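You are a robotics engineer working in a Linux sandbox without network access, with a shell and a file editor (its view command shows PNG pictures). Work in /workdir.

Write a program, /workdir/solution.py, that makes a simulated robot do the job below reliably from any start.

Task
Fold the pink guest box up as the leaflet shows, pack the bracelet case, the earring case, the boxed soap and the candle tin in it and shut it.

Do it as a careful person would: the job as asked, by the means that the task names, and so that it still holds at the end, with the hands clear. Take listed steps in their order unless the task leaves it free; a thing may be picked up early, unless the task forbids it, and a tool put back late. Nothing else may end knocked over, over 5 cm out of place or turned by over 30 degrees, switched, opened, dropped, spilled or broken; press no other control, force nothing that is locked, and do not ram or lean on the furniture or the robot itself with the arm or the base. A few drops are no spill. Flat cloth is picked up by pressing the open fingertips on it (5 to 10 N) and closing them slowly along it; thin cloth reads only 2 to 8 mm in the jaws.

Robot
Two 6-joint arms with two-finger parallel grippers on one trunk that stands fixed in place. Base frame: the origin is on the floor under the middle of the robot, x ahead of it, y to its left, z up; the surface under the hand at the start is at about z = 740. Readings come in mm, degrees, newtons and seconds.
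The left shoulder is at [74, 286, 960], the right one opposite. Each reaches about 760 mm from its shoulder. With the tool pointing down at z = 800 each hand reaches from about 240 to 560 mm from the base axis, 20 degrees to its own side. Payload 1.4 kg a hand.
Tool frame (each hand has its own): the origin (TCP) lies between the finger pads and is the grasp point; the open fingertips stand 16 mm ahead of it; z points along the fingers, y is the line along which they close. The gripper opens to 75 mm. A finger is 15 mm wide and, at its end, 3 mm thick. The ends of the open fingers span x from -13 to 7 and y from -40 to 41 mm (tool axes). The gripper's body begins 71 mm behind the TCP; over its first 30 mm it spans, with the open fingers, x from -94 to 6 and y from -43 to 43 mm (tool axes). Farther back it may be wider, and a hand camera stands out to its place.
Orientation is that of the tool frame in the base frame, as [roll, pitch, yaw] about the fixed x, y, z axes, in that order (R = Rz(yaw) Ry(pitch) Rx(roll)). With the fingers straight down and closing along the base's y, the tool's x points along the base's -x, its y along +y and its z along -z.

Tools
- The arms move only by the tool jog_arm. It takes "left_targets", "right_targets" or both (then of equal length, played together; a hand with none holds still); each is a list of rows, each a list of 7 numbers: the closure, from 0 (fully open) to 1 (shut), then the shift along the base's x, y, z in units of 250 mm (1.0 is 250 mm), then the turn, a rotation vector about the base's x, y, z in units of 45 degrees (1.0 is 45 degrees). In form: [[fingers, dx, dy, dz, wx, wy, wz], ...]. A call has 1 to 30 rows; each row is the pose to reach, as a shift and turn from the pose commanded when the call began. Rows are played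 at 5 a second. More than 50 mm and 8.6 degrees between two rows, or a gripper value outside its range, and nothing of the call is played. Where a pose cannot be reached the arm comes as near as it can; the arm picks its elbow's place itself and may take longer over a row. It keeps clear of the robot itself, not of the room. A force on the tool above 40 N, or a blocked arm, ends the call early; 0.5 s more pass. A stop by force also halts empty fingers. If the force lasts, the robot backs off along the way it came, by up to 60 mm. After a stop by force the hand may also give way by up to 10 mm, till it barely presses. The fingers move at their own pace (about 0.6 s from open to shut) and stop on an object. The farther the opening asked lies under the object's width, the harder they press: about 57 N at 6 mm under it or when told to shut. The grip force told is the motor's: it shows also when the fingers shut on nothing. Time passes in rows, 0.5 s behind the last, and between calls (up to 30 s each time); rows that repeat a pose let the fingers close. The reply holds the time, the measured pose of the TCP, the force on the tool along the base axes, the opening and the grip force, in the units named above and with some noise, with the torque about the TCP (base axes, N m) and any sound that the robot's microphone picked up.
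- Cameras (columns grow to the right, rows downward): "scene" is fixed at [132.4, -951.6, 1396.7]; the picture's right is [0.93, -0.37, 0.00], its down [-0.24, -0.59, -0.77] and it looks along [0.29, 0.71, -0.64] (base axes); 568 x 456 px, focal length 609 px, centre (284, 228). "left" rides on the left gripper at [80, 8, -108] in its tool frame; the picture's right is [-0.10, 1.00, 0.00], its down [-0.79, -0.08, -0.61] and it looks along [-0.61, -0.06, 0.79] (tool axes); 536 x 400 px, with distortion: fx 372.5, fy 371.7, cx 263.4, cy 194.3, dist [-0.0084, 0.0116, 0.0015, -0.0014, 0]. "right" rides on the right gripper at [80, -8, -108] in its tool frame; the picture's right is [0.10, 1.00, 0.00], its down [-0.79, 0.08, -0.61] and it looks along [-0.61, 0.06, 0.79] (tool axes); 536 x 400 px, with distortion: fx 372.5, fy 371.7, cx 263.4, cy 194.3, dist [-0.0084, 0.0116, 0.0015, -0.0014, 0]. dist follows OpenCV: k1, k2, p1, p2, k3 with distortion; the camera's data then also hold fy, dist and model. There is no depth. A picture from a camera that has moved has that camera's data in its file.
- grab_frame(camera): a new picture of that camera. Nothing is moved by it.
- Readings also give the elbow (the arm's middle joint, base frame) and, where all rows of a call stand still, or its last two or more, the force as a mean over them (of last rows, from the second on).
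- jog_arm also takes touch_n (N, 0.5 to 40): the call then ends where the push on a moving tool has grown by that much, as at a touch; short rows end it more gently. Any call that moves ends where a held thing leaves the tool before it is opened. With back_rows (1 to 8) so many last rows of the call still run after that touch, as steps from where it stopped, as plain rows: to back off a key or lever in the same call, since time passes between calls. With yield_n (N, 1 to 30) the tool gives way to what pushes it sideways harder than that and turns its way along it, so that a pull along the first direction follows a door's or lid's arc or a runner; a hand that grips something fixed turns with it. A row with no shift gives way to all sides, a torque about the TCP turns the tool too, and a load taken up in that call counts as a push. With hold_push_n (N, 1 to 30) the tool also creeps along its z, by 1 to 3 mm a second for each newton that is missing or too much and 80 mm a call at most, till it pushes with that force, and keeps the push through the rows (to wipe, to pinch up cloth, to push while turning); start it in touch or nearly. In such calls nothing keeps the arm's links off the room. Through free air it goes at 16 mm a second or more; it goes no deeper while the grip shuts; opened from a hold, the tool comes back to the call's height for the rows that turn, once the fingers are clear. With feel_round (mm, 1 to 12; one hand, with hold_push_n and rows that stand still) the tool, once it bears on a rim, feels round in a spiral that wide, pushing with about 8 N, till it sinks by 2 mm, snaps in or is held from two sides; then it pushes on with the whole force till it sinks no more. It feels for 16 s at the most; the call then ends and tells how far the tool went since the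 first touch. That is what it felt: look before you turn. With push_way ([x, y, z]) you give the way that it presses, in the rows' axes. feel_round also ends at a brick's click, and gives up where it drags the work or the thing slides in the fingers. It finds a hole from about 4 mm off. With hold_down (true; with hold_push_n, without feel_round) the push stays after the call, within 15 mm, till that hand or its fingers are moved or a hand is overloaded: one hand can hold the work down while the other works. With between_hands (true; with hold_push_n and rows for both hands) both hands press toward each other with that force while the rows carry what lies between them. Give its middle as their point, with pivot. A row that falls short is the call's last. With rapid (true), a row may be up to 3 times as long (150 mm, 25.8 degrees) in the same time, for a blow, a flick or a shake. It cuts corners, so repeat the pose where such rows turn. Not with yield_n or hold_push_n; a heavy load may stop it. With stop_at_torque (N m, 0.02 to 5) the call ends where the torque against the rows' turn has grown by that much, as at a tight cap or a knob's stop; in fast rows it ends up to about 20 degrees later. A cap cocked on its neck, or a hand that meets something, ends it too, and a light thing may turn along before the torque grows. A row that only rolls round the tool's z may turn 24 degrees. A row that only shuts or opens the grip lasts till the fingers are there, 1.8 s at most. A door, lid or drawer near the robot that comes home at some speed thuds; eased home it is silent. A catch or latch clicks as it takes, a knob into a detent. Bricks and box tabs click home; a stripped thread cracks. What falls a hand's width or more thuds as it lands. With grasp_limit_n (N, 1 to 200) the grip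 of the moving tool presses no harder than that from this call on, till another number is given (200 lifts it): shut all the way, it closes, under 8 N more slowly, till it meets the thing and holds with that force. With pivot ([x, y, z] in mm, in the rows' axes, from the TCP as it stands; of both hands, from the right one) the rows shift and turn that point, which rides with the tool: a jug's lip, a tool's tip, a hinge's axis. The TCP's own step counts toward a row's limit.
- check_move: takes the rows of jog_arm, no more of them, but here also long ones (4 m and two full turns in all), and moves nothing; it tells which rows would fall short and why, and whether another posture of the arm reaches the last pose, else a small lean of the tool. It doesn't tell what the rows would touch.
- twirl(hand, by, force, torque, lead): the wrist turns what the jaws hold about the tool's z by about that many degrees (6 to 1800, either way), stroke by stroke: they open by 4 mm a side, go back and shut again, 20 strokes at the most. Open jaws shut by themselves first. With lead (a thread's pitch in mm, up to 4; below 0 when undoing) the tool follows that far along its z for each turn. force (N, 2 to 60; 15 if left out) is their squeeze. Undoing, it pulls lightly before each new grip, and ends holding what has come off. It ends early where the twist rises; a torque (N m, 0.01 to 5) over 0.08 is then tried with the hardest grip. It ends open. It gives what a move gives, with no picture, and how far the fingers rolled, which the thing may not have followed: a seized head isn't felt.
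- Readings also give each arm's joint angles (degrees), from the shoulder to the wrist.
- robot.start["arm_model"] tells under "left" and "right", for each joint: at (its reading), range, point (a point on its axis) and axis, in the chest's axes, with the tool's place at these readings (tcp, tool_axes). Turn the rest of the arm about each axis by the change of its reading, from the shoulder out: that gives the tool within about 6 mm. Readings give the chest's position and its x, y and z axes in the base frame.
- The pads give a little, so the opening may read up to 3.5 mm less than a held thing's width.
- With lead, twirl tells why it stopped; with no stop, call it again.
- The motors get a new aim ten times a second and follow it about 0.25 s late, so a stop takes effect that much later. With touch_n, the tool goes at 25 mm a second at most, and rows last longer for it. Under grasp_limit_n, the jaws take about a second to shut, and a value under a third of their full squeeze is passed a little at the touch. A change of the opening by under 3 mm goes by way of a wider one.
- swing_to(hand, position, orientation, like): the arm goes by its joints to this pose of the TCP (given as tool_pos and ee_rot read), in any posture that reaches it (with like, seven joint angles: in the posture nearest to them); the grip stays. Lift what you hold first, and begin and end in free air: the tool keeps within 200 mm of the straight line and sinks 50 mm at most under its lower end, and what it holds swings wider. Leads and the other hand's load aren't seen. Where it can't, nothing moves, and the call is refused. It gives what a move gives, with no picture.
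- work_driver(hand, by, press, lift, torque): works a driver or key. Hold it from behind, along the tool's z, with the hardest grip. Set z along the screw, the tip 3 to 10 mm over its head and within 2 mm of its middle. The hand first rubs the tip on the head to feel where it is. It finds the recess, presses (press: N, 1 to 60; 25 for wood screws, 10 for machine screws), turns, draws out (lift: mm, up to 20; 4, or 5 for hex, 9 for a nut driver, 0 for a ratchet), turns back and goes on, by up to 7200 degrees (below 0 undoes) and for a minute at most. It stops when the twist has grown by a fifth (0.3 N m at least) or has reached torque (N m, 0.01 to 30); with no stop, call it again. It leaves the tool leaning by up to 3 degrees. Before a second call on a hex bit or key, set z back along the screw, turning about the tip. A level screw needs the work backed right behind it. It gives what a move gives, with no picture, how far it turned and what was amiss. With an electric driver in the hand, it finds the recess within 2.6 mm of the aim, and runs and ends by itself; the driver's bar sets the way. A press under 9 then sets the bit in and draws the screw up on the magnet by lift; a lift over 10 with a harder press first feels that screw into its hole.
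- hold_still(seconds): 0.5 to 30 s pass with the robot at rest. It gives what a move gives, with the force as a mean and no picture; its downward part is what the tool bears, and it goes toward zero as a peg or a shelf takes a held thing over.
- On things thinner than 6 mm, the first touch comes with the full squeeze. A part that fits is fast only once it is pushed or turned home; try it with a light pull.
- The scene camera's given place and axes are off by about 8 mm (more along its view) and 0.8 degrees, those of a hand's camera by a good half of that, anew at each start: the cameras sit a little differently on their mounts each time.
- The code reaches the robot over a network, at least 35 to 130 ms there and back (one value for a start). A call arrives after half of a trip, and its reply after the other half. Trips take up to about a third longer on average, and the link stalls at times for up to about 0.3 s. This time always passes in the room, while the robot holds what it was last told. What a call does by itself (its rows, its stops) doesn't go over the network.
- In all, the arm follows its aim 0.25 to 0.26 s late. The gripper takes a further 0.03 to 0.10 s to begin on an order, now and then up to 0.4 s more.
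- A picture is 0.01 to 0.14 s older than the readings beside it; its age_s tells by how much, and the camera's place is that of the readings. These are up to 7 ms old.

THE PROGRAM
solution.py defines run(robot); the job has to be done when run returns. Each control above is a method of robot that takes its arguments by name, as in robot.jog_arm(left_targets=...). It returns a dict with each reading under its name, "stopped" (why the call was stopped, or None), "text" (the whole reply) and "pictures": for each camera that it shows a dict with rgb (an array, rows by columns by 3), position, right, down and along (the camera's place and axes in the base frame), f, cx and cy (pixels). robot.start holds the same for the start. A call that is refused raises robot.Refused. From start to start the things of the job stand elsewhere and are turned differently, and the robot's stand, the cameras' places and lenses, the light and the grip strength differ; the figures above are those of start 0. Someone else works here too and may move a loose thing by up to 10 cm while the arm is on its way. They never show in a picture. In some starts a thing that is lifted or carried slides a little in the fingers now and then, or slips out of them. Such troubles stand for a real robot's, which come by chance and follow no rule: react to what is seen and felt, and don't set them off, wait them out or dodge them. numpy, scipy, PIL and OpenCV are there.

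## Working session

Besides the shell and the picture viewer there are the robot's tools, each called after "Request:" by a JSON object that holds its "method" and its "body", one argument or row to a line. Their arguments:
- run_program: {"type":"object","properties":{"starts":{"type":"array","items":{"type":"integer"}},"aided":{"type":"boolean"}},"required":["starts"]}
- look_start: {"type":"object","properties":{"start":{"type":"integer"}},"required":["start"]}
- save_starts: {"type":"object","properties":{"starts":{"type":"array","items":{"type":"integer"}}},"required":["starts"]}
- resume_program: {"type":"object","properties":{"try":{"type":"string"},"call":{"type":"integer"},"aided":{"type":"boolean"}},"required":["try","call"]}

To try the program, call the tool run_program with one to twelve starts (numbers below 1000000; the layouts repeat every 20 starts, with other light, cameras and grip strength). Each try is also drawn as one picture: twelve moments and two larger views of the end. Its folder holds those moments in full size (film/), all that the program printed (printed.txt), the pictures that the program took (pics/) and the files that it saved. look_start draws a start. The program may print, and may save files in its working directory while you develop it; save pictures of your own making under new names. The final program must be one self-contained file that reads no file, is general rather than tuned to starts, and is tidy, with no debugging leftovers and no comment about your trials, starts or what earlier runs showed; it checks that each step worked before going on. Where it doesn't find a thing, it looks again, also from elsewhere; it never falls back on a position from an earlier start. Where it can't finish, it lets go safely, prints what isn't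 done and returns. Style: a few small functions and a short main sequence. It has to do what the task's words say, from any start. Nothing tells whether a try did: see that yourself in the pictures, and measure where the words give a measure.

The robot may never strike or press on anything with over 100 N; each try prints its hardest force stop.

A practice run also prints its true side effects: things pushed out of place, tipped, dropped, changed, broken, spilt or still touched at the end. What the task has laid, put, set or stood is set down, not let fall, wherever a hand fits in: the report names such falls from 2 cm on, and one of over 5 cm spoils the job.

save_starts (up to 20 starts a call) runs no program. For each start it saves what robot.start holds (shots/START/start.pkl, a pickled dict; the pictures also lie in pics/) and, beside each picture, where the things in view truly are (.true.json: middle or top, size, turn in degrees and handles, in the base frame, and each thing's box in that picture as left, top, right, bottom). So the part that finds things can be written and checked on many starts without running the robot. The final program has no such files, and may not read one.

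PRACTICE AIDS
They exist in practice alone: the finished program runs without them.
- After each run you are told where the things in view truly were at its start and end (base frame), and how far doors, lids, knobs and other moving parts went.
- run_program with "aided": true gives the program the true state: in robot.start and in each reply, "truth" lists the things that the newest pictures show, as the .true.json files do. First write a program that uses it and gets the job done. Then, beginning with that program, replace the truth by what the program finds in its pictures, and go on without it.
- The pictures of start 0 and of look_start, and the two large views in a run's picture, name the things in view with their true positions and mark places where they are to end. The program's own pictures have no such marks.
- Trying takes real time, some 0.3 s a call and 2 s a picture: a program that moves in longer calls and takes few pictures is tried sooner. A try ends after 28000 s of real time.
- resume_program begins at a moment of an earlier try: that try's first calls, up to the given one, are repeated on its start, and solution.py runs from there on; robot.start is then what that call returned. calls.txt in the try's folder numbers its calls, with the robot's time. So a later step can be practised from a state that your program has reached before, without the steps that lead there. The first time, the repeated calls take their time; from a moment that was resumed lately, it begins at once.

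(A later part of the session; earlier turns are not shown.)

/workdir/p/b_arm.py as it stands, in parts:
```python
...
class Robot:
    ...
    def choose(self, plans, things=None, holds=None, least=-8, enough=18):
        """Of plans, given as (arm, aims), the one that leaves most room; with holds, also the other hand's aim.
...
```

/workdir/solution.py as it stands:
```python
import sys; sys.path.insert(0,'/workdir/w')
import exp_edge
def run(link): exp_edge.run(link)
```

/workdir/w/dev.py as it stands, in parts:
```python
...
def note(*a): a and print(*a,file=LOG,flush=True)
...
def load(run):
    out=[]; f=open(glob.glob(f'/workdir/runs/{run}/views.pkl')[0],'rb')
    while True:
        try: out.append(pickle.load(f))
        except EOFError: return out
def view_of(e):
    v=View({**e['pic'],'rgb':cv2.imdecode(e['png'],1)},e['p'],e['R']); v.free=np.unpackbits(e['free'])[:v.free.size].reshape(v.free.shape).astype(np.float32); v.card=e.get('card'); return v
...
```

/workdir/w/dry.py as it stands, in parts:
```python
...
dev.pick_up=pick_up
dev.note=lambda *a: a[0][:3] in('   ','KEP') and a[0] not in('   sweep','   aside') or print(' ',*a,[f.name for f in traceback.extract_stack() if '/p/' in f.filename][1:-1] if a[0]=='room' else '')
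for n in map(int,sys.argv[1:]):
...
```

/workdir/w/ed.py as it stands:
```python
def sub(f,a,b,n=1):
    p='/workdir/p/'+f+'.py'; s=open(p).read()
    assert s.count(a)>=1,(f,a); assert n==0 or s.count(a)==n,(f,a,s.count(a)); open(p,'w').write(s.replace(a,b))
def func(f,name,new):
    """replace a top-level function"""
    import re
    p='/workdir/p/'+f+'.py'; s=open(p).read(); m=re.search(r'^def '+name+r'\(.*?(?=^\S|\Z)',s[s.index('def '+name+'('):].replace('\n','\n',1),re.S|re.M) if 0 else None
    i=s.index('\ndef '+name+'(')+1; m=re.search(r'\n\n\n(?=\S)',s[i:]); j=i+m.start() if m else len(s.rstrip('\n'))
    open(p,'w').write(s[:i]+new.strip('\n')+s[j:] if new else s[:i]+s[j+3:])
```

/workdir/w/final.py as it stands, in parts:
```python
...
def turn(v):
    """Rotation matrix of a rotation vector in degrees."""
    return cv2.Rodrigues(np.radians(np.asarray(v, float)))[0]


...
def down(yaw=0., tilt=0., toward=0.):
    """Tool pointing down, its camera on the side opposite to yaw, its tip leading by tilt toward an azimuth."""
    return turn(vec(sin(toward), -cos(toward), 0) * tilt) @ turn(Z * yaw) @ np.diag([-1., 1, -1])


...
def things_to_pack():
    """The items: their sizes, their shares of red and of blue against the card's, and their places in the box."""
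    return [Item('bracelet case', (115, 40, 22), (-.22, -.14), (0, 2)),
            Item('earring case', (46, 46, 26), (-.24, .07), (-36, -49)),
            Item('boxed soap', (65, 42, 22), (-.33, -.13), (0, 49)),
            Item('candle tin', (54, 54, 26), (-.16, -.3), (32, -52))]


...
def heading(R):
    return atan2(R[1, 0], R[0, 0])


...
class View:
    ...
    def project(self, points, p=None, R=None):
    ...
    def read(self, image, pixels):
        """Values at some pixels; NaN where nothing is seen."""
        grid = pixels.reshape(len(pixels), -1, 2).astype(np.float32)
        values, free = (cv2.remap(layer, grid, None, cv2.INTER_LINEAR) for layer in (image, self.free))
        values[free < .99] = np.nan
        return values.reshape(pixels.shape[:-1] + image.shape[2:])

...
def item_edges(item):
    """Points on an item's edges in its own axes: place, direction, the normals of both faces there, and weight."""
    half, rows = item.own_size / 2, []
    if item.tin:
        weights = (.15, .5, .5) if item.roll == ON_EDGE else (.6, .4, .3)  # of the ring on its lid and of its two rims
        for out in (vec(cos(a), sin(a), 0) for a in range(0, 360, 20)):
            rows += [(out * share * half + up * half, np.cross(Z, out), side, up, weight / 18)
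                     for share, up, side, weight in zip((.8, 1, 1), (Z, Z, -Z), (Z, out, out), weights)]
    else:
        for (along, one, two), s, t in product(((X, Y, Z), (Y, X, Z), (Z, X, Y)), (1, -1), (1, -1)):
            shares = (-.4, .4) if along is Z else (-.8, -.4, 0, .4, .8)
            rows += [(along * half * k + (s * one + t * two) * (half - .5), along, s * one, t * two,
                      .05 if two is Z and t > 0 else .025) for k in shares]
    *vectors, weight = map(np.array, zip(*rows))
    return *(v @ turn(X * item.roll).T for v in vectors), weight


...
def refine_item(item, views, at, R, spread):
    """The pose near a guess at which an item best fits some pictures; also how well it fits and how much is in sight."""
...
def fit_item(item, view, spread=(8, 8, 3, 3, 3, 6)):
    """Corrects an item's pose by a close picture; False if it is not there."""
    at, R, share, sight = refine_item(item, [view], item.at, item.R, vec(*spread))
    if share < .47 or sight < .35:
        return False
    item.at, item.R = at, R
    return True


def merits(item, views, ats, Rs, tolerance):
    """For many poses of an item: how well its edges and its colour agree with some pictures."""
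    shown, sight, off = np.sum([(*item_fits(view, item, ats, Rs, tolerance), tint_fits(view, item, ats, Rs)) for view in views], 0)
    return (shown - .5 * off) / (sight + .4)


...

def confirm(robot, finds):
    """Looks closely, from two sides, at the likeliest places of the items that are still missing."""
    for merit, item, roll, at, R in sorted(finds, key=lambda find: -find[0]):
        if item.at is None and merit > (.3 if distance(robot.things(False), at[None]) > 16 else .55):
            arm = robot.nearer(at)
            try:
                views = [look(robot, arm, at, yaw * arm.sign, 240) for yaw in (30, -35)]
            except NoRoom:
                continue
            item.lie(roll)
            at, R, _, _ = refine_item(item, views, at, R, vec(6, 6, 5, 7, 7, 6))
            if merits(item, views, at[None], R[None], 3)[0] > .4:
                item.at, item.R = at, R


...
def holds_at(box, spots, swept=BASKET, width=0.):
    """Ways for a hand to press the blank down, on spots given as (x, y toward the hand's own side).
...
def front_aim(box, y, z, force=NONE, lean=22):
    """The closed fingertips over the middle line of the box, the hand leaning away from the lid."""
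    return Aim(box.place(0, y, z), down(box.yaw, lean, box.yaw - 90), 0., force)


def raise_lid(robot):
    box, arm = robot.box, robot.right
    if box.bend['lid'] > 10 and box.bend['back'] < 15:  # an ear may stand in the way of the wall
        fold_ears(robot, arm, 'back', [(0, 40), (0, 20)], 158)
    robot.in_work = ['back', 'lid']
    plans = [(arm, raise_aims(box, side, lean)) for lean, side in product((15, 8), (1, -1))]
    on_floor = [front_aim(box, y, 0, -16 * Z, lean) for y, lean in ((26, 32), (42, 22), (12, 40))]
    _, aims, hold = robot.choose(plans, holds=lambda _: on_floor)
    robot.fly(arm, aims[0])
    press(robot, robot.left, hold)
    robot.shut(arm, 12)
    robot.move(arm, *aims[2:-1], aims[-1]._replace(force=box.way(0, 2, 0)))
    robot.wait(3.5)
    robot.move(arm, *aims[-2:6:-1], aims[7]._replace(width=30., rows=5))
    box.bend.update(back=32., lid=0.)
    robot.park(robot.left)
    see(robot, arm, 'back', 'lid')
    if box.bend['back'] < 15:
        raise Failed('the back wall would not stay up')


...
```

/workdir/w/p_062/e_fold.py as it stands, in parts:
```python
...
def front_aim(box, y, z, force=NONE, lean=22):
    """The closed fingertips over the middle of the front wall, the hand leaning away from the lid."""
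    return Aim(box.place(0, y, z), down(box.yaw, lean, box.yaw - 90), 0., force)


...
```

Request:
{"method": "run_program", "body": {
  "starts": [176,173],
  "aided": true
}}

```text
start 176: the program ran to its end; ended at 396 s after 206 calls; force stops 0; side effects: none; picture: runs/064_start176/film.png
truly, at the start (base frame, mm): pink guest box middle [448.0, 21.0, 750.0], turned -179.0 degrees; bracelet case middle [404.0, 388.0, 760.0], turned 33.0 degrees; pink guest box inside top [448.0, 19.0, 752.0], turned -179.0 degrees; earring case middle [282.0, 221.0, 760.0], turned -76.0 degrees; boxed soap middle [580.0, 329.0, 760.0], turned 24.0 degrees; candle tin middle [439.0, -479.0, 753.0], turned 104.0 degrees; pink guest box right back ear middle [336.0, -98.0, 750.0], turned to 0.0 degrees (shut 90.0, open 0.0); pink guest box right side middle [335.0, 20.0, 750.0], turned to -0.0 degrees (shut 90.0, open 0.0); pink guest box right lid wing middle [348.0, -215.0, 750.0], turned to 0.0 degrees (shut 90.0, open 0.0); pink guest box back wall middle [449.0, -97.0, 750.0], turned to -0.0 degrees (shut 90.0, open 0.0); packing board middle [448.0, -1.0, 744.0], turned -89.0 degrees; pink guest box right front ear middle [334.0, 137.0, 750.0], turned to -0.0 degrees (shut 90.0, open 0.0); pink guest box lid middle [451.0, -210.0, 750.0], turned to 0.0 degrees (shut 90.0, open 0.0); pink guest box front wall middle [447.0, 139.0, 750.0], turned to -0.0 degrees (shut 90.0, open 0.0); pink guest box wall top middle [446.0, 169.0, 750.0], turned to 0.0 degrees (shut 90.0, open 0.0); pink guest box left back ear middle [562.0, -95.0, 750.0], turned to 0.0 degrees (shut 90.0, open 0.0)
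truly, at the end (base frame, mm): 
truly, parts that move: pink guest box right back ear turns from 90 (shut) to 0 (open) degrees: 0 at the start, 0 to 0 on the way, 0 at the end; pink guest box right side turns from 90 (shut) to 0 (open) degrees: -0 at the start, -0 to -0 on the way, -0 at the end; pink guest box right lid wing turns from 90 (shut) to 0 (open) degrees: 0 at the start, 0 to 0 on the way, 0 at the end; pink guest box back wall turns from 90 (shut) to 0 (open) degrees: -0 at the start, -0 to -0 on the way, -0 at the end; pink guest box right front ear turns from 90 (shut) to 0 (open) degrees: -0 at the start, -0 to -0 on the way, -0 at the end; pink guest box lid turns from 90 (shut) to 0 (open) degrees: 0 at the start, 0 to 0 on the way, 0 at the end; pink guest box front wall turns from 90 (shut) to 0 (open) degrees: -0 at the start, -0 to -0 on the way, -0 at the end; pink guest box wall top turns from 90 (shut) to 0 (open) degrees: 0 at the start, 0 to 0 on the way, 0 at the end

start 173: the program ran to its end; ended at 442 s after 240 calls; force stops 0; side effects: none; picture: runs/064_start173/film.png
truly, at the start (base frame, mm): pink guest box middle [398.0, -78.0, 750.0], turned 180.0 degrees; bracelet case middle [375.0, 212.0, 760.0], turned 105.0 degrees; pink guest box inside top [398.0, -80.0, 752.0], turned 180.0 degrees; earring case middle [251.0, 156.0, 762.0], turned -141.0 degrees; boxed soap middle [488.0, 259.0, 760.0], turned 160.0 degrees; candle tin middle [533.0, -512.0, 762.0], turned 7.0 degrees; pink guest box right back ear middle [285.0, -196.0, 750.0], turned to 0.0 degrees (shut 90.0, open 0.0); pink guest box right front ear middle [285.0, 39.0, 750.0], turned to -0.0 degrees (shut 90.0, open 0.0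); pink guest box right side middle [285.0, -78.0, 750.0], turned to 0.0 degrees (shut 90.0, open 0.0); pink guest box back wall middle [398.0, -197.0, 750.0], turned to -0.0 degrees (shut 90.0, open 0.0); pink guest box inner wall middle [398.0, 99.0, 750.0], turned to 0.0 degrees (shut 90.0, open 0.0); pink guest box wall top middle [398.0, 70.0, 750.0], turned to -0.0 degrees (shut 90.0, open 0.0); packing board middle [398.0, -100.0, 744.0], turned -90.0 degrees; pink guest box right lid wing middle [295.0, -313.0, 750.0], turned to 0.0 degrees (shut 90.0, open 0.0); pink guest box front wall middle [398.0, 40.0, 750.0], turned to -0.0 degrees (shut 90.0, open 0.0); pink guest box lid middle [398.0, -310.0, 750.0], turned to 0.0 degrees (shut 90.0, open 0.0)
truly, at the end (base frame, mm): pink guest box middle [398.0, -78.0, 750.0], turned 180.0 degrees; bracelet case middle [375.0, 212.0, 760.0], turned 105.0 degrees; pink guest box inside top [398.0, -80.0, 752.0], turned 180.0 degrees; earring case middle [251.0, 156.0, 762.0], turned -141.0 degrees; boxed soap middle [479.0, 285.0, 760.0], turned 1.0 degrees; candle tin middle [401.0, -562.0, 758.0], turned -160.0 degrees; pink guest box front wall middle [398.0, 40.0, 750.0], turned to -0.0 degrees (shut 90.0, open 0.0); pink guest box right side middle [285.0, -78.0, 750.0], turned to -0.0 degrees (shut 90.0, open 0.0); pink guest box inner wall middle [398.0, 99.0, 750.0], turned to 0.0 degrees (shut 90.0, open 0.0); packing board middle [398.0, -100.0, 744.0], turned -90.0 degrees; pink guest box back wall middle [398.0, -197.0, 750.0], turned to -0.0 degrees (shut 90.0, open 0.0); pink guest box right back ear middle [285.0, -196.0, 750.0], turned to 0.0 degrees (shut 90.0, open 0.0); pink guest box left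 front ear middle [511.0, 39.0, 750.0], turned to -0.0 degrees (shut 90.0, open 0.0); pink guest box left side middle [511.0, -78.0, 750.0], turned to -0.0 degrees (shut 90.0, open 0.0); pink guest box left back ear middle [511.0, -196.0, 750.0], turned to 0.0 degrees (shut 90.0, open 0.0); pink guest box lid middle [398.0, -310.0, 750.0], turned to 0.0 degrees (shut 90.0, open 0.0)
truly, parts that move: pink guest box right back ear turns from 90 (shut) to 0 (open) degrees: 0 at the start, 0 to 0 on the way, 0 at the end; pink guest box right front ear turns from 90 (shut) to 0 (open) degrees: -0 at the start, -0 to -0 on the way, -0 at the end; pink guest box right side turns from 90 (shut) to 0 (open) degrees: 0 at the start, 0 to 0 on the way, -0 at the end; pink guest box back wall turns from 90 (shut) to 0 (open) degrees: -0 at the start, -0 to -0 on the way, -0 at the end; pink guest box inner wall turns from 90 (shut) to 0 (open) degrees: 0 at the start, 0 to 0 on the way, 0 at the end; pink guest box wall top turns from 90 (shut) to 0 (open) degrees: -0 at the start, -0 to -0 on the way, 0 at the end; pink guest box right lid wing turns from 90 (shut) to 0 (open) degrees: 0 at the start, 0 to 0 on the way, 0 at the end; pink guest box front wall turns from 90 (shut) to 0 (open) degrees: -0 at the start, -0 to -0 on the way, -0 at the end
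```

```bash
cd /workdir; for d in runs/064*; do echo == $d; awk '/KEPT find_items/{p=1} p{print}' $d/log.txt | grep -v "closing\|home\|seat\| at \| shut " | cut -c1-130 | sed 's/  */ /g' | head -34; done
```

```text
== runs/064_start173
KEPT find_items 91 139.5 cpu 52
DONE
room left -17.32
failed NoRoom('the hands have no room')
 fit boxed so [ 90. 335. 9.] 0.67 1.08 err [ 0.4 -1.5 0.7] 0 tilt 2/0
STOOD boxed soap (array([ 81., 331., 18.]), 88)
 confirm 90 boxed so [ 82. 332. 19.] 0.57 0.61 err [0.8 0.5 0.6] -0 tilt 2/88
LAY boxed soap
 confirm 0 boxed so [ 82. 363. 8.] 0.62 0.51 err [ 1.1 0.2 -0.1] -1 tilt 4/0
RESULT boxed soap 0 (array([ 81., 363., 8.]), 0) 80
 fit candle t [ 139. -434. 10.] 0.77 1.00 err [3.7 0.1 0. ] 0 tilt 1/0
STOOD candle tin (array([ -34., -497., 14.]), 84)
 confirm 90 candle t [ -33. -499. 15.] 0.42 0.36 err [ 0.6 -1.8 0.7] -146 tilt 10/84
 confirm 90 candle t [ -34. -499. 16.] 0.34 0.47 err [ 0.4 -1.8 2.4] -147 tilt 7/84
LAY candle tin
 confirm 180 candle t [ 5. -484. 5.] 0.36 0.36 err [ 1.6 -0.2 -1.1] -0 tilt 13/168
 confirm 90 candle t [-199. -331. 37.] 0.32 0.24 err [-202.1 153.4 30.9] -109 tilt 14/168
 confirm 0 candle t [ 1. -485. 12.] 0.31 0.31 err [-1.9 -1.2 5.8] 0 tilt 14/168
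 confirm 0 candle t [ 1. -484. 11.] 0.30 0.33 err [-1.9 -0.5 5.3] -0 tilt 14/168
 confirm 0 candle t [ 1. -485. 11.] 0.34 0.30 err [-1.8 -0.7 5.4] 0 tilt 14/168
 confirm 0 candle t [ 1. -485. 13.] 0.33 0.30 err [-2. -0.7 6.5] 0 tilt 14/168
 confirm 90 candle t [258. 159. 31.] 0.52 0.17 err [254.6 643.2 24.9] -26 tilt 11/168
 confirm 90 candle t [273. 152. 11.] 0.50 0.20 err [270.5 635.9 4.6] -31 tilt 2/168
 ! 235 ['left hand out of reach, approached as far as the arm can: row 16 (row 16: the arm would meet the other arm; short by 22
failed HeldUp('the left arm could not swing')
== runs/064_start176
KEPT find_items 91 139.1 cpu 52
DONE
 fit earring [-161. 204. 7.] 0.69 1.13 err [ 2. 2.3 -1.5] 0 tilt 14/16
STOOD earring case (array([ 1.4, 267. , 20. ]), 88)
 confirm 90 earring [ 3. 268. 17.] 0.51 0.59 err [ 1.1 0.9 -3.3] 90 tilt 2/88
LAY earring case
 confirm 0 earring [ 12. 307. 9.] 0.59 0.62 err [-1.2 0.8 -0.8] 1 tilt 2/0
RESULT earring case 0 (array([ 12.9, 305.9, 10. ]), 0) 72
 fit boxed so [134. 308. 7.] 0.77 1.02 err [-1.5 1.5 -0.6] 0 tilt 1/0
STOOD boxed soap (array([-103. , 469.4, 9. ]), 88)
 confirm 90 boxed so [-104. 469. 6.] 0.61 0.56 err [-0.9 -0.4 -2.7] -0 tilt 2/88
LAY boxed soap
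 confirm 90 boxed so [-103. 483. 4.] 0.59 0.36 err [-0.1 5.2 -4.9] -2 tilt 14/88
 confirm 90 boxed so [-104. 478. 5.] 0.55 0.60 err [-0.7 1.1 -4.3] 0 tilt 3/88
LAY boxed soap
 confirm 0 boxed so [-105. 445. -5.] 0.59 0.63 err [ -1.8 -32.4 -14.3] -4 tilt 1/90
RESULT boxed soap 0 (array([-102.9, 477.4, 9. ]), 90) 108
 fit candle t [ -12. -500. 2.] 0.79 1.00 err [ 3.3 -0.6 0.5] 0 tilt 1/0
STOOD candle tin (array([ -15.4, -499.8, 1. ]), 0)
 confirm 90 candle t [ -99. -506. 15.] 0.36 0.44 err [-83.6 -6. 14.5] 77 tilt 6/0
LAY candle tin
 confirm 180 candle t [ -99. -529. -0.] 0.48 0.52 err [-83.2 -29.3 -1.3] -0 tilt 3/0
RESULT candle tin 180 (array([ -15.4, -499.8, 1. ]), 0) 146
```

```bash
cd /workdir; cat > w/t52.py <<'EOF'
import sys,os; os.chdir('/tmp/x'); sys.path.insert(0,'/workdir/w')
from dev import *
ims=[]
for run,name,ks in (('064_start176','close boxed soap',[-1]),('064_start176','close candle tin',[0,-1]),('064_start173','close candle tin',[0,4,5])):
    E=[e for e in load(run) if e['tag']==name]
    for k in ks: ims.append(cv2.imdecode(E[k]['png'],1)[20:230,140:400,::-1])
cv2.imwrite('/workdir/w/a.png',np.vstack([np.hstack(ims[:3]),np.hstack(ims[3:])]))
EOF
python3 w/t52.py
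```

```text
(no output)
```

View /workdir/w/a.png

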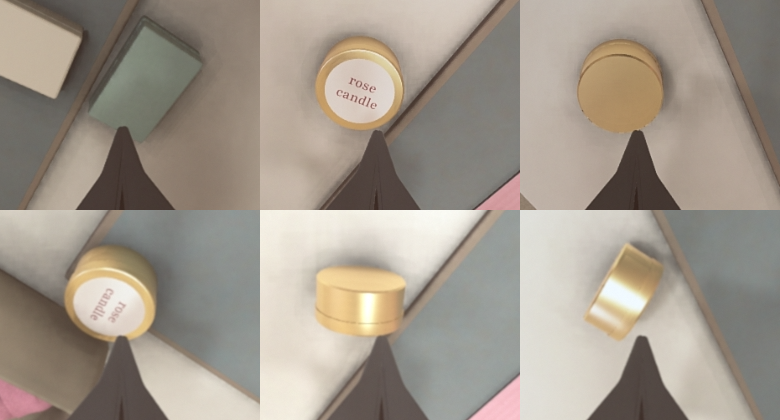

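```bash
cd /workdir; cat > /tmp/e6.py <<'EOF'
import sys; sys.path.insert(0,'/workdir/w')
from ed import *
sub('c_see2',"weights = (.15, .5, .5) if item.roll == ON_EDGE else (.6, .4, .3)  # of the ring on its lid and of its two rims","weights = (.6, .4, .3) if item.roll == UPRIGHT else (.15, .7, .7)  # of its label and of its two rims")
sub('c_see2','''def confirm(robot, finds):''','''def label_way(item, views):
    """1 if the white label of a standing tin lies on the side where its pose has it, else -1."""
    votes = 0.
    for view in views:
        toward = (item.at - view.p) @ item.R[:, 1]
        face = np.array([(14 * cos(a), -13 * np.sign(toward), 14 * sin(a)) for a in range(0, 360, 30)]) @ item.R.T + item.at
        blue = view.read(view.tone, view.project(face))[:, 2] - view.card[1]
        votes += toward * np.nansum(np.sign(blue - item.tint[1] / 2 + .05))
    return 1 if votes >= 0 else -1


def confirm(robot, finds):''')
sub('c_see2','''                item.at, item.R = at, R


def find_items''','''                item.at, item.R = at, R
                if item.tin and roll == ON_EDGE:
                    item.R = R * (label_way(item, views), label_way(item, views), 1)


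def find_items''')
sub('c_see2',"                    item.R = R * (label_way(item, views), label_way(item, views), 1)\n","                    item.R = R if label_way(item, views) > 0 else R @ turn(Z * 180)\n")
EOF
python3 /tmp/e6.py; cat > w/t53.py <<'EOF'
import sys,os; os.chdir('/tmp/x'); sys.path.insert(0,'/workdir/w')
from dev import *
it=things_to_pack()[3]
for run,cases in (('064_start176',[(90,(-99,-506,15),77+0),(180,(-99,-529,0),0)]),('064_start173',[(90,(-34,-497,14),None),(180,(3,-484,6),0)])):
    E=[e for e in load(run) if e['tag']=='close candle tin']; print(run,[e['call'] for e in E])
    pairs=[(a,b) for a,b in zip(E,E[1:]) if b['call']-a['call']<=3]
    for a,b in pairs[:7]:
        views=[view_of(a),view_of(b)]
        for roll,at,_ in cases:
            it.lie(roll); res=[]
            for yaw in range(0,it.period,20):
                p,R,_,_=refine_item(it,views,vec(*at),turn(Z*yaw),vec(6,6,5,7,7,6)); res.append((merits(it,views,p[None],R[None],3)[0],yaw,p,R))
            m,_,it.at,it.R=max(res,key=lambda x:x[0])
            if m>.3:
                s=''
                if roll==90:
                    for v in views:
                        t=(it.at-v.p)@it.R[:,1]; f=np.array([(14*cos(k),-13*np.sign(t),14*sin(k)) for k in range(0,360,30)])@it.R.T+it.at; s+=f" t{t:.0f} b{np.nanmedian(v.read(v.tone,v.project(f))[:,2]-v.card[1]):.2f}"
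                    s+=f' way {label_way(it,views)}'
                print(a['call'],roll,round(m,2),it.at.round(),round(heading(it.R)),[round(refine_item(it,[v],it.at,it.R,vec(8,8,3,3,3,6))[2],2) for v in views],s)
EOF
python3 w/t53.py 2>&1 | sed 's/np.float64//g'
```

```text
064_start176 [77, 79, 191, 193, 204, 206]
191 90 0.48 [ -99. -505.   15.] 1 [(0.68), (0.7)]  t63 b-0.06 t-48 b-0.24 way 1
204 180 0.61 [ -99. -529.   -0.] -2 [(0.81), (0.84)] 
064_start173 [77, 79, 147, 149, 151, 153, 164, 166, 168, 170, 172, 174, 176, 178, 196, 198, 200, 202, 228, 230, 232, 234]
147 90 0.51 [ -33. -498.   14.] 119 [(0.7), (0.7)]  t-72 b-0.34 t-15 b-0.23 way 1
149 90 0.49 [ -33. -499.   16.] -61 [(0.72), (0.62)]  t15 b-0.22 t71 b-0.33 way -1
151 90 0.5 [ -33. -499.   15.] -61 [(0.6), (0.75)]  t72 b-0.33 t15 b-0.22 way -1
164 180 0.51 [   5. -484.    4.] -3 [(0.78), (0.79)] 
166 180 0.5 [   6. -486.    1.] -4 [(0.8), (0.0)] 
```

```bash
cd /workdir; sed -i 's|np.sign(blue - item.tint\[1\] / 2 + .05)|np.sign(blue - item.tint[1] / 2)|' p/c_see2.py; sed -i "s/a\[0\] not in('   sweep','   aside')/a[0] not in('   hold',)/" w/dry.py; (python3 w/dry.py 3 4 16 > /tmp/d1.txt 2>&1 &); python3 w/dry.py 15 19 0 > /tmp/d2.txt 2>&1; sleep 25; cat /tmp/d1.txt /tmp/d2.txt | grep -v "sweep\|pick\|in the way\|bring\|None" | cut -c1-130
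```

```text
START 3 [ 298. -178.]
  room right 4.13 ['raise_lid']
     hold [ 0. 42.  0.] 
  DONE 
  t 1224 95
START 4 [ 282. -139.]
  room right 4.13 ['raise_lid']
     hold [ 0. 42.  0.] 
  DONE 
  t 1257 79
START 16 [448.  21.]
  room right 4.11 ['raise_lid']
     hold [ 0. 42.  0.] 
  DONE 
  t 1151 72
START 15 [493.  45.]
  room right 4.11 ['raise_lid']
     hold [ 0. 42.  0.] 
  DONE 
  t 1174 88
START 19 [498. -78.]
  room right 4.13 ['raise_lid']
     hold [ 0. 42.  0.] 
  DONE 
  t 1207 80
START 0 [ 433. -181.]
  room right 4.13 ['raise_lid']
     hold [ 0. 42.  0.] 
  room left 4.3 ['pack_all', 'pack', 'shift_item']
  DONE 
  t 1203 70
```

```bash
cd /workdir; cat > /tmp/e7.py <<'EOF'
import sys; sys.path.insert(0,'/workdir/w')
from ed import *
sub('e_fold','''    on_floor = [front_aim(box, y, 0, -16 * Z, lean) for y, lean in ((26, 32), (42, 22), (12, 40))]
    _, aims, hold = robot.choose(plans, holds=lambda _: on_floor)
    note('   hold', hold.p - box.at)
''','''    _, aims, hold = robot.choose(plans, holds=holds_at(box, [(0, 42), (0, 25), (0, 10)]), enough=12)
    note('   hold', hold.p - box.at, round(np.degrees(np.arccos(-hold.R[2, 2]))), round(heading(hold.R @ down())), len(aims), aims[0].p - box.at)
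''')
sub('e_fold','''"""The closed fingertips over the middle line of the box, the hand leaning away from the lid."""''','''"""The closed fingertips over the middle of the front wall, the hand leaning away from the lid."""''')
EOF
python3 /tmp/e7.py; (LAST=8 python3 w/dry.py 3 4 16 > /tmp/d1.txt 2>&1 &); LAST=8 python3 w/dry.py 15 19 0 > /tmp/d2.txt 2>&1; sleep 20; cat /tmp/d1.txt /tmp/d2.txt | grep -v "sweep\|pick\|in the way\|bring\|None\|  t " | cut -c1-130
```

```text
START 3 [ 298. -178.]
     hold [ 0. 25.  0.] 20 0 14 [ -82.2  -253.33   22.12] 
  DONE 
START 4 [ 282. -139.]
     hold [ 0. 25.  0.] 20 0 14 [ -82.2  -253.33   22.12] 
  DONE 
START 16 [448.  21.]
     hold [ 0. 10.  0.] 44 -90 14 [ -82.2  -253.33   22.12] 
TIGHT ['raise_lid', 'park', 'fly'] left [15. -5. 99. 11.]
  DONE 
START 15 [493.  45.]
     hold [ 0. 10.  0.] 44 -90 14 [ -82.2  -253.33   22.12] 
TIGHT ['raise_lid', 'park', 'fly'] left [14. -6. 99. 11.]
  DONE 
START 19 [498. -78.]
     hold [ 0. 10.  0.] 44 -90 14 [ -82.2  -253.33   22.12] 
TIGHT ['raise_lid', 'park', 'fly'] left [ 13. -10.  99.  11.]
  DONE 
START 0 [ 433. -181.]
     hold [ 0. 25.  0.] 20 0 14 [ -82.2  -253.33   22.12] 
  DONE 
```

```bash
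cd /workdir; sed -i 's/holds=holds_at(box, \[(0, 42), (0, 25), (0, 10)\]), enough=12)/holds=holds_at(box, [(0, 28), (0, 38), (0, 20)]), enough=12)/' p/e_fold.py; (LAST=8 python3 w/dry.py 16 8 > /tmp/d1.txt 2>&1 &); LAST=8 python3 w/dry.py 15 19 > /tmp/d2.txt 2>&1; sleep 12; cat /tmp/d1.txt /tmp/d2.txt | grep -v "sweep\|pick\|in the way\|bring\|None\|  t " | cut -c1-130
```

```text
START 16 [448.  21.]
     hold [ 0. 38.  0.] 20 0 14 [ -82.2  -253.33   22.12] 
  DONE 
START 8 [346. -79.]
     hold [ 0. 28.  0.] 20 0 14 [ -82.2  -253.33   22.12] 
  DONE 
START 15 [493.  45.]
     hold [ 0. 20.  0.] 44 -90 14 [ -82.2  -253.33   22.12] 
TIGHT ['raise_lid', 'park', 'fly'] left [ 14.  -5. 108.   5.]
  DONE 
START 19 [498. -78.]
     hold [ 0. 28.  0.] 32 -49 14 [ -82.2  -253.33   22.12] 
  DONE 
```

```bash
cd /workdir && cp w/driver_full.py solution.py && cat solution.py && python3 w/build.py w/final.py && wc -l w/final.py && ls runs | tail -20
```

```text
import sys; sys.path.insert(0,'/workdir/w')
import dev
def run(link): dev.go(dev.begin(link))
1904 lines; undefined set() ; unused set() ; long [1620]
1904 w/final.py
060_start168
060_start169
060_start170
060_start171
061_start166
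062_start172
062_start173
062_start174
062_start175
062_start176
062_start177
062_start178
062_start179
062_start180
062_start183
062_start184
062_start186
063_start176
064_start173
064_start176
```

Request:
{"method": "run_program", "body": {
  "starts": [181,182,185,187,188,189,190,191,193,195,196,199],
  "aided": true
}}

```text
start 181: the program ran to its end; ended at 1254 s after 537 calls; force stops 1, the hardest at 40 N; side effects: none; picture: runs/065_start181/film.png
truly, at the start (base frame, mm): pink guest box middle [348.0, -128.0, 750.0], turned 180.0 degrees; bracelet case middle [362.0, 338.0, 751.0], turned 158.0 degrees; pink guest box inside top [348.0, -130.0, 752.0], turned 180.0 degrees; earring case middle [194.0, 127.0, 762.0], turned -8.0 degrees; boxed soap middle [253.0, 223.0, 760.0], turned 48.0 degrees; candle tin middle [289.0, -539.0, 762.0], turned 160.0 degrees; pink guest box back wall middle [348.0, -247.0, 750.0], turned to -0.0 degrees (shut 90.0, open 0.0); packing board middle [348.0, -150.0, 744.0], turned -90.0 degrees; pink guest box right back ear middle [235.0, -246.0, 750.0], turned to 0.0 degrees (shut 90.0, open 0.0); pink guest box right side middle [235.0, -128.0, 750.0], turned to 0.0 degrees (shut 90.0, open 0.0); pink guest box left back ear middle [461.0, -246.0, 750.0], turned to 0.0 degrees (shut 90.0, open 0.0); pink guest box inner wall middle [348.0, 49.0, 750.0], turned to 0.0 degrees (shut 90.0, open 0.0); pink guest box lid middle [348.0, -360.0, 750.0], turned to 0.0 degrees (shut 90.0, open 0.0); pink guest box right front ear middle [235.0, -11.0, 750.0], turned to -0.0 degrees (shut 90.0, open 0.0); pink guest box left side middle [461.0, -128.0, 750.0], turned to 0.0 degrees (shut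 90.0, open 0.0); pink guest box wall top middle [348.0, 20.0, 750.0], turned to -0.0 degrees (shut 90.0, open 0.0)
truly, at the end (base frame, mm): pink guest box middle [382.0, -22.0, 750.0], turned -179.0 degrees; packing board middle [348.0, -150.0, 744.0], turned -90.0 degrees; pink guest box wall top middle [381.0, 66.0, 804.0], turned to 88.6 degrees (shut 90.0, open 0.0); pink guest box right back ear middle [326.0, -111.0, 777.0], turned to 90.0 degrees (shut 90.0, open 0.0); pink guest box right front ear middle [324.0, 66.0, 777.0], turned to 89.6 degrees (shut 90.0, open 0.0); pink guest box front wall middle [381.0, 70.0, 777.0], turned to 89.5 degrees (shut 90.0, open 0.0); pink guest box back wall middle [383.0, -115.0, 777.0], turned to 87.8 degrees (shut 90.0, open 0.0); pink guest box inner wall middle [382.0, 63.0, 778.0], turned to 90.6 degrees (shut 90.0, open 0.0); pink guest box lid flap middle [382.0, 58.0, 775.0], turned to 85.5 degrees (shut 90.0, open 0.0); pink guest box lid middle [382.0, -29.0, 800.0], turned to 94.3 degrees (shut 90.0, open 0.0); pink guest box right lid wing middle [300.0, -27.0, 779.0], turned to 89.4 degrees (shut 90.0, open 0.0); pink guest box right side middle [296.0, -23.0, 777.0], turned to 89.9 degrees (shut 90.0, open 0.0); pink guest box left side middle [469.0, -21.0, 777.0], turned to 89.9 degrees (shut 90.0, open 0.0); guest box leaflet middle [653.0, -70.0, 873.0], turned -96.0 degrees
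truly, parts that move: pink guest box back wall turns from 90 (shut) to 0 (open) degrees: -0 at the start, -0.1 to 90.5 on the way, 87.8 at the end; pink guest box right back ear turns from 90 (shut) to 0 (open) degrees: 0 at the start, -70.6 to 157.1 on the way, 90 at the end; pink guest box right side turns from 90 (shut) to 0 (open) degrees: 0 at the start, 0 to 158.7 on the way, 89.9 at the end; pink guest box left back ear turns from 90 (shut) to 0 (open) degrees: 0 at the start, -60.7 to 154.8 on the way, 89.5 at the end; pink guest box inner wall turns from 90 (shut) to 0 (open) degrees: 0 at the start, -0.1 to 111.1 on the way, 90.6 at the end; pink guest box lid turns from 90 (shut) to 0 (open) degrees: 0 at the start, -1.6 to 94.3 on the way, 94.3 at the end; pink guest box right front ear turns from 90 (shut) to 0 (open) degrees: -0 at the start, -70.6 to 150.5 on the way, 89.6 at the end; pink guest box left side turns from 90 (shut) to 0 (open) degrees: 0 at the start, 0 to 157.4 on the way, 89.9 at the end

start 182: the program ran to its end; ended at 1235 s after 530 calls; force stops 1, the hardest at 40 N; side effects: none; picture: runs/065_start182/film.png
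truly, at the start (base frame, mm): pink guest box middle [458.0, 10.0, 750.0], turned 173.0 degrees; bracelet case middle [506.0, 327.0, 760.0], turned 54.0 degrees; pink guest box inside top [457.0, 8.0, 752.0], turned 173.0 degrees; earring case middle [403.0, 407.0, 759.0], turned -119.0 degrees; boxed soap middle [724.0, 216.0, 751.0], turned 88.0 degrees; candle tin middle [425.0, -510.0, 758.0], turned -76.0 degrees; pink guest box right back ear middle [330.0, -92.0, 750.0], turned to 0.0 degrees (shut 90.0, open 0.0); pink guest box right front ear middle [361.0, 141.0, 750.0], turned to -0.0 degrees (shut 90.0, open 0.0); pink guest box right lid wing middle [325.0, -210.0, 750.0], turned to 0.0 degrees (shut 90.0, open 0.0); pink guest box right side middle [345.0, 24.0, 750.0], turned to -0.0 degrees (shut 90.0, open 0.0); pink guest box back wall middle [442.0, -108.0, 750.0], turned to -0.0 degrees (shut 90.0, open 0.0); packing board middle [444.0, -47.0, 744.0], turned -90.0 degrees; pink guest box front wall middle [473.0, 127.0, 750.0], turned to -0.0 degrees (shut 90.0, open 0.0); pink guest box wall top middle [477.0, 157.0, 750.0], turned to 0.0 degrees (shut 90.0, open 0.0); pink guest box inner wall middle [481.0, 186.0, 750.0], turned to 0.0 degrees (shut 90.0, open 0.0); pink guest box lid middle [428.0, -220.0, 750.0], turned to 0.0 degrees (shut 90.0, open 0.0)
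truly, at the end (base frame, mm): pink guest box middle [417.0, 25.0, 750.0], turned 177.0 degrees; pink guest box wall top middle [421.0, 113.0, 804.0], turned to 89.4 degrees (shut 90.0, open 0.0); pink guest box front wall middle [421.0, 117.0, 777.0], turned to 89.5 degrees (shut 90.0, open 0.0); pink guest box back wall middle [413.0, -67.0, 777.0], turned to 89.6 degrees (shut 90.0, open 0.0); pink guest box inner wall middle [421.0, 110.0, 777.0], turned to 89.8 degrees (shut 90.0, open 0.0); pink guest box lid flap middle [421.0, 106.0, 775.0], turned to 87.5 degrees (shut 90.0, open 0.0); packing board middle [444.0, -47.0, 744.0], turned -90.0 degrees; pink guest box lid middle [417.0, 20.0, 800.0], turned to 92.6 degrees (shut 90.0, open 0.0); pink guest box right side middle [331.0, 29.0, 777.0], turned to 90.1 degrees (shut 90.0, open 0.0); pink guest box left side middle [504.0, 21.0, 777.0], turned to 89.5 degrees (shut 90.0, open 0.0); guest box leaflet middle [774.0, -114.0, 873.0], turned -107.0 degrees
truly, parts that move: pink guest box right back ear turns from 90 (shut) to 0 (open) degrees: 0 at the start, -75.3 to 157.3 on the way, 90.4 at the end; pink guest box right front ear turns from 90 (shut) to 0 (open) degrees: -0 at the start, -75.3 to 150.8 on the way, 89.6 at the end; pink guest box right lid wing turns from 90 (shut) to 0 (open) degrees: 0 at the start, 0 to 161.4 on the way, 89.8 at the end; pink guest box right side turns from 90 (shut) to 0 (open) degrees: -0 at the start, -0 to 160.1 on the way, 90.1 at the end; pink guest box back wall turns from 90 (shut) to 0 (open) degrees: -0 at the start, -0.3 to 90.5 on the way, 89.6 at the end; pink guest box front wall turns from 90 (shut) to 0 (open) degrees: -0 at the start, -0.3 to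 90 on the way, 89.5 at the end; pink guest box wall top turns from 90 (shut) to 0 (open) degrees: 0 at the start, 0 to 97.3 on the way, 89.4 at the end; pink guest box inner wall turns from 90 (shut) to 0 (open) degrees: 0 at the start, 0 to 110.1 on the way, 89.8 at the end

start 185: the program ran to its end; ended at 1292 s after 583 calls; force stops 0; side effects: none; picture: runs/065_start185/film.png
truly, at the start (base frame, mm): pink guest box middle [435.0, -194.0, 750.0], turned -179.0 degrees; bracelet case middle [436.0, 218.0, 760.0], turned 148.0 degrees; pink guest box inside top [435.0, -196.0, 752.0], turned -179.0 degrees; earring case middle [313.0, 141.0, 762.0], turned -89.0 degrees; boxed soap middle [581.0, 168.0, 760.0], turned -108.0 degrees; candle tin middle [406.0, -672.0, 759.0], turned 70.0 degrees; pink guest box right side middle [321.0, -195.0, 750.0], turned to -0.0 degrees (shut 90.0, open 0.0); pink guest box right back ear middle [323.0, -313.0, 750.0], turned to 0.0 degrees (shut 90.0, open 0.0); pink guest box right front ear middle [321.0, -78.0, 750.0], turned to -0.0 degrees (shut 90.0, open 0.0); packing board middle [435.0, -216.0, 744.0], turned -89.0 degrees; pink guest box back wall middle [436.0, -312.0, 750.0], turned to -0.0 degrees (shut 90.0, open 0.0); pink guest box inner wall middle [433.0, -17.0, 750.0], turned to 0.0 degrees (shut 90.0, open 0.0); pink guest box right lid wing middle [334.0, -430.0, 750.0], turned to 0.0 degrees (shut 90.0, open 0.0); pink guest box wall top middle [433.0, -46.0, 750.0], turned to 0.0 degrees (shut 90.0, open 0.0); pink guest box front wall middle [434.0, -76.0, 750.0], turned to -0.0 degrees (shut 90.0, open 0.0); pink guest box lid middle [437.0, -425.0, 750.0],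 turned to 0.0 degrees (shut 90.0, open 0.0)
truly, at the end (base frame, mm): pink guest box middle [419.0, -22.0, 750.0], turned 180.0 degrees; packing board middle [435.0, -216.0, 744.0], turned -89.0 degrees; pink guest box right back ear middle [361.0, -110.0, 777.0], turned to 90.1 degrees (shut 90.0, open 0.0); pink guest box back wall middle [419.0, -114.0, 777.0], turned to 88.9 degrees (shut 90.0, open 0.0); pink guest box wall top middle [420.0, 66.0, 804.0], turned to 88.4 degrees (shut 90.0, open 0.0); pink guest box front wall middle [420.0, 70.0, 777.0], turned to 89.5 degrees (shut 90.0, open 0.0); pink guest box inner wall middle [420.0, 63.0, 778.0], turned to 90.9 degrees (shut 90.0, open 0.0); pink guest box lid flap middle [420.0, 59.0, 775.0], turned to 86.7 degrees (shut 90.0, open 0.0); pink guest box lid middle [419.0, -28.0, 800.0], turned to 93.3 degrees (shut 90.0, open 0.0); pink guest box right lid wing middle [337.0, -25.0, 779.0], turned to 89.8 degrees (shut 90.0, open 0.0); pink guest box right side middle [333.0, -21.0, 777.0], turned to 90.0 degrees (shut 90.0, open 0.0); pink guest box left side middle [506.0, -23.0, 777.0], turned to 89.6 degrees (shut 90.0, open 0.0); guest box leaflet middle [770.0, -111.0, 873.0], turned -101.0 degrees
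truly, parts that move: pink guest box right side turns from 90 (shut) to 0 (open) degrees: -0 at the start, -0 to 158.2 on the way, 90 at the end; pink guest box right back ear turns from 90 (shut) to 0 (open) degrees: 0 at the start, -65 to 156.5 on the way, 90.1 at the end; pink guest box right front ear turns from 90 (shut) to 0 (open) degrees: -0 at the start, -69.4 to 150.2 on the way, 89.6 at the end; pink guest box back wall turns from 90 (shut) to 0 (open) degrees: -0 at the start, -0.4 to 90.5 on the way, 88.9 at the end; pink guest box inner wall turns from 90 (shut) to 0 (open) degrees: 0 at the start, -0.1 to 110.2 on the way, 90.9 at the end; pink guest box right lid wing turns from 90 (shut) to 0 (open) degrees: 0 at the start, 0 to 163.7 on the way, 89.8 at the end; pink guest box wall top turns from 90 (shut) to 0 (open) degrees: 0 at the start, 0 to 97.2 on the way, 88.4 at the end; pink guest box front wall turns from 90 (shut) to 0 (open) degrees: -0 at the start, -0.3 to 90.5 on the way, 89.5 at the end

start 187: the program ran to its end; ended at 846 s after 363 calls; force stops 1, the hardest at 40 N; side effects: none; picture: runs/065_start187/film.png
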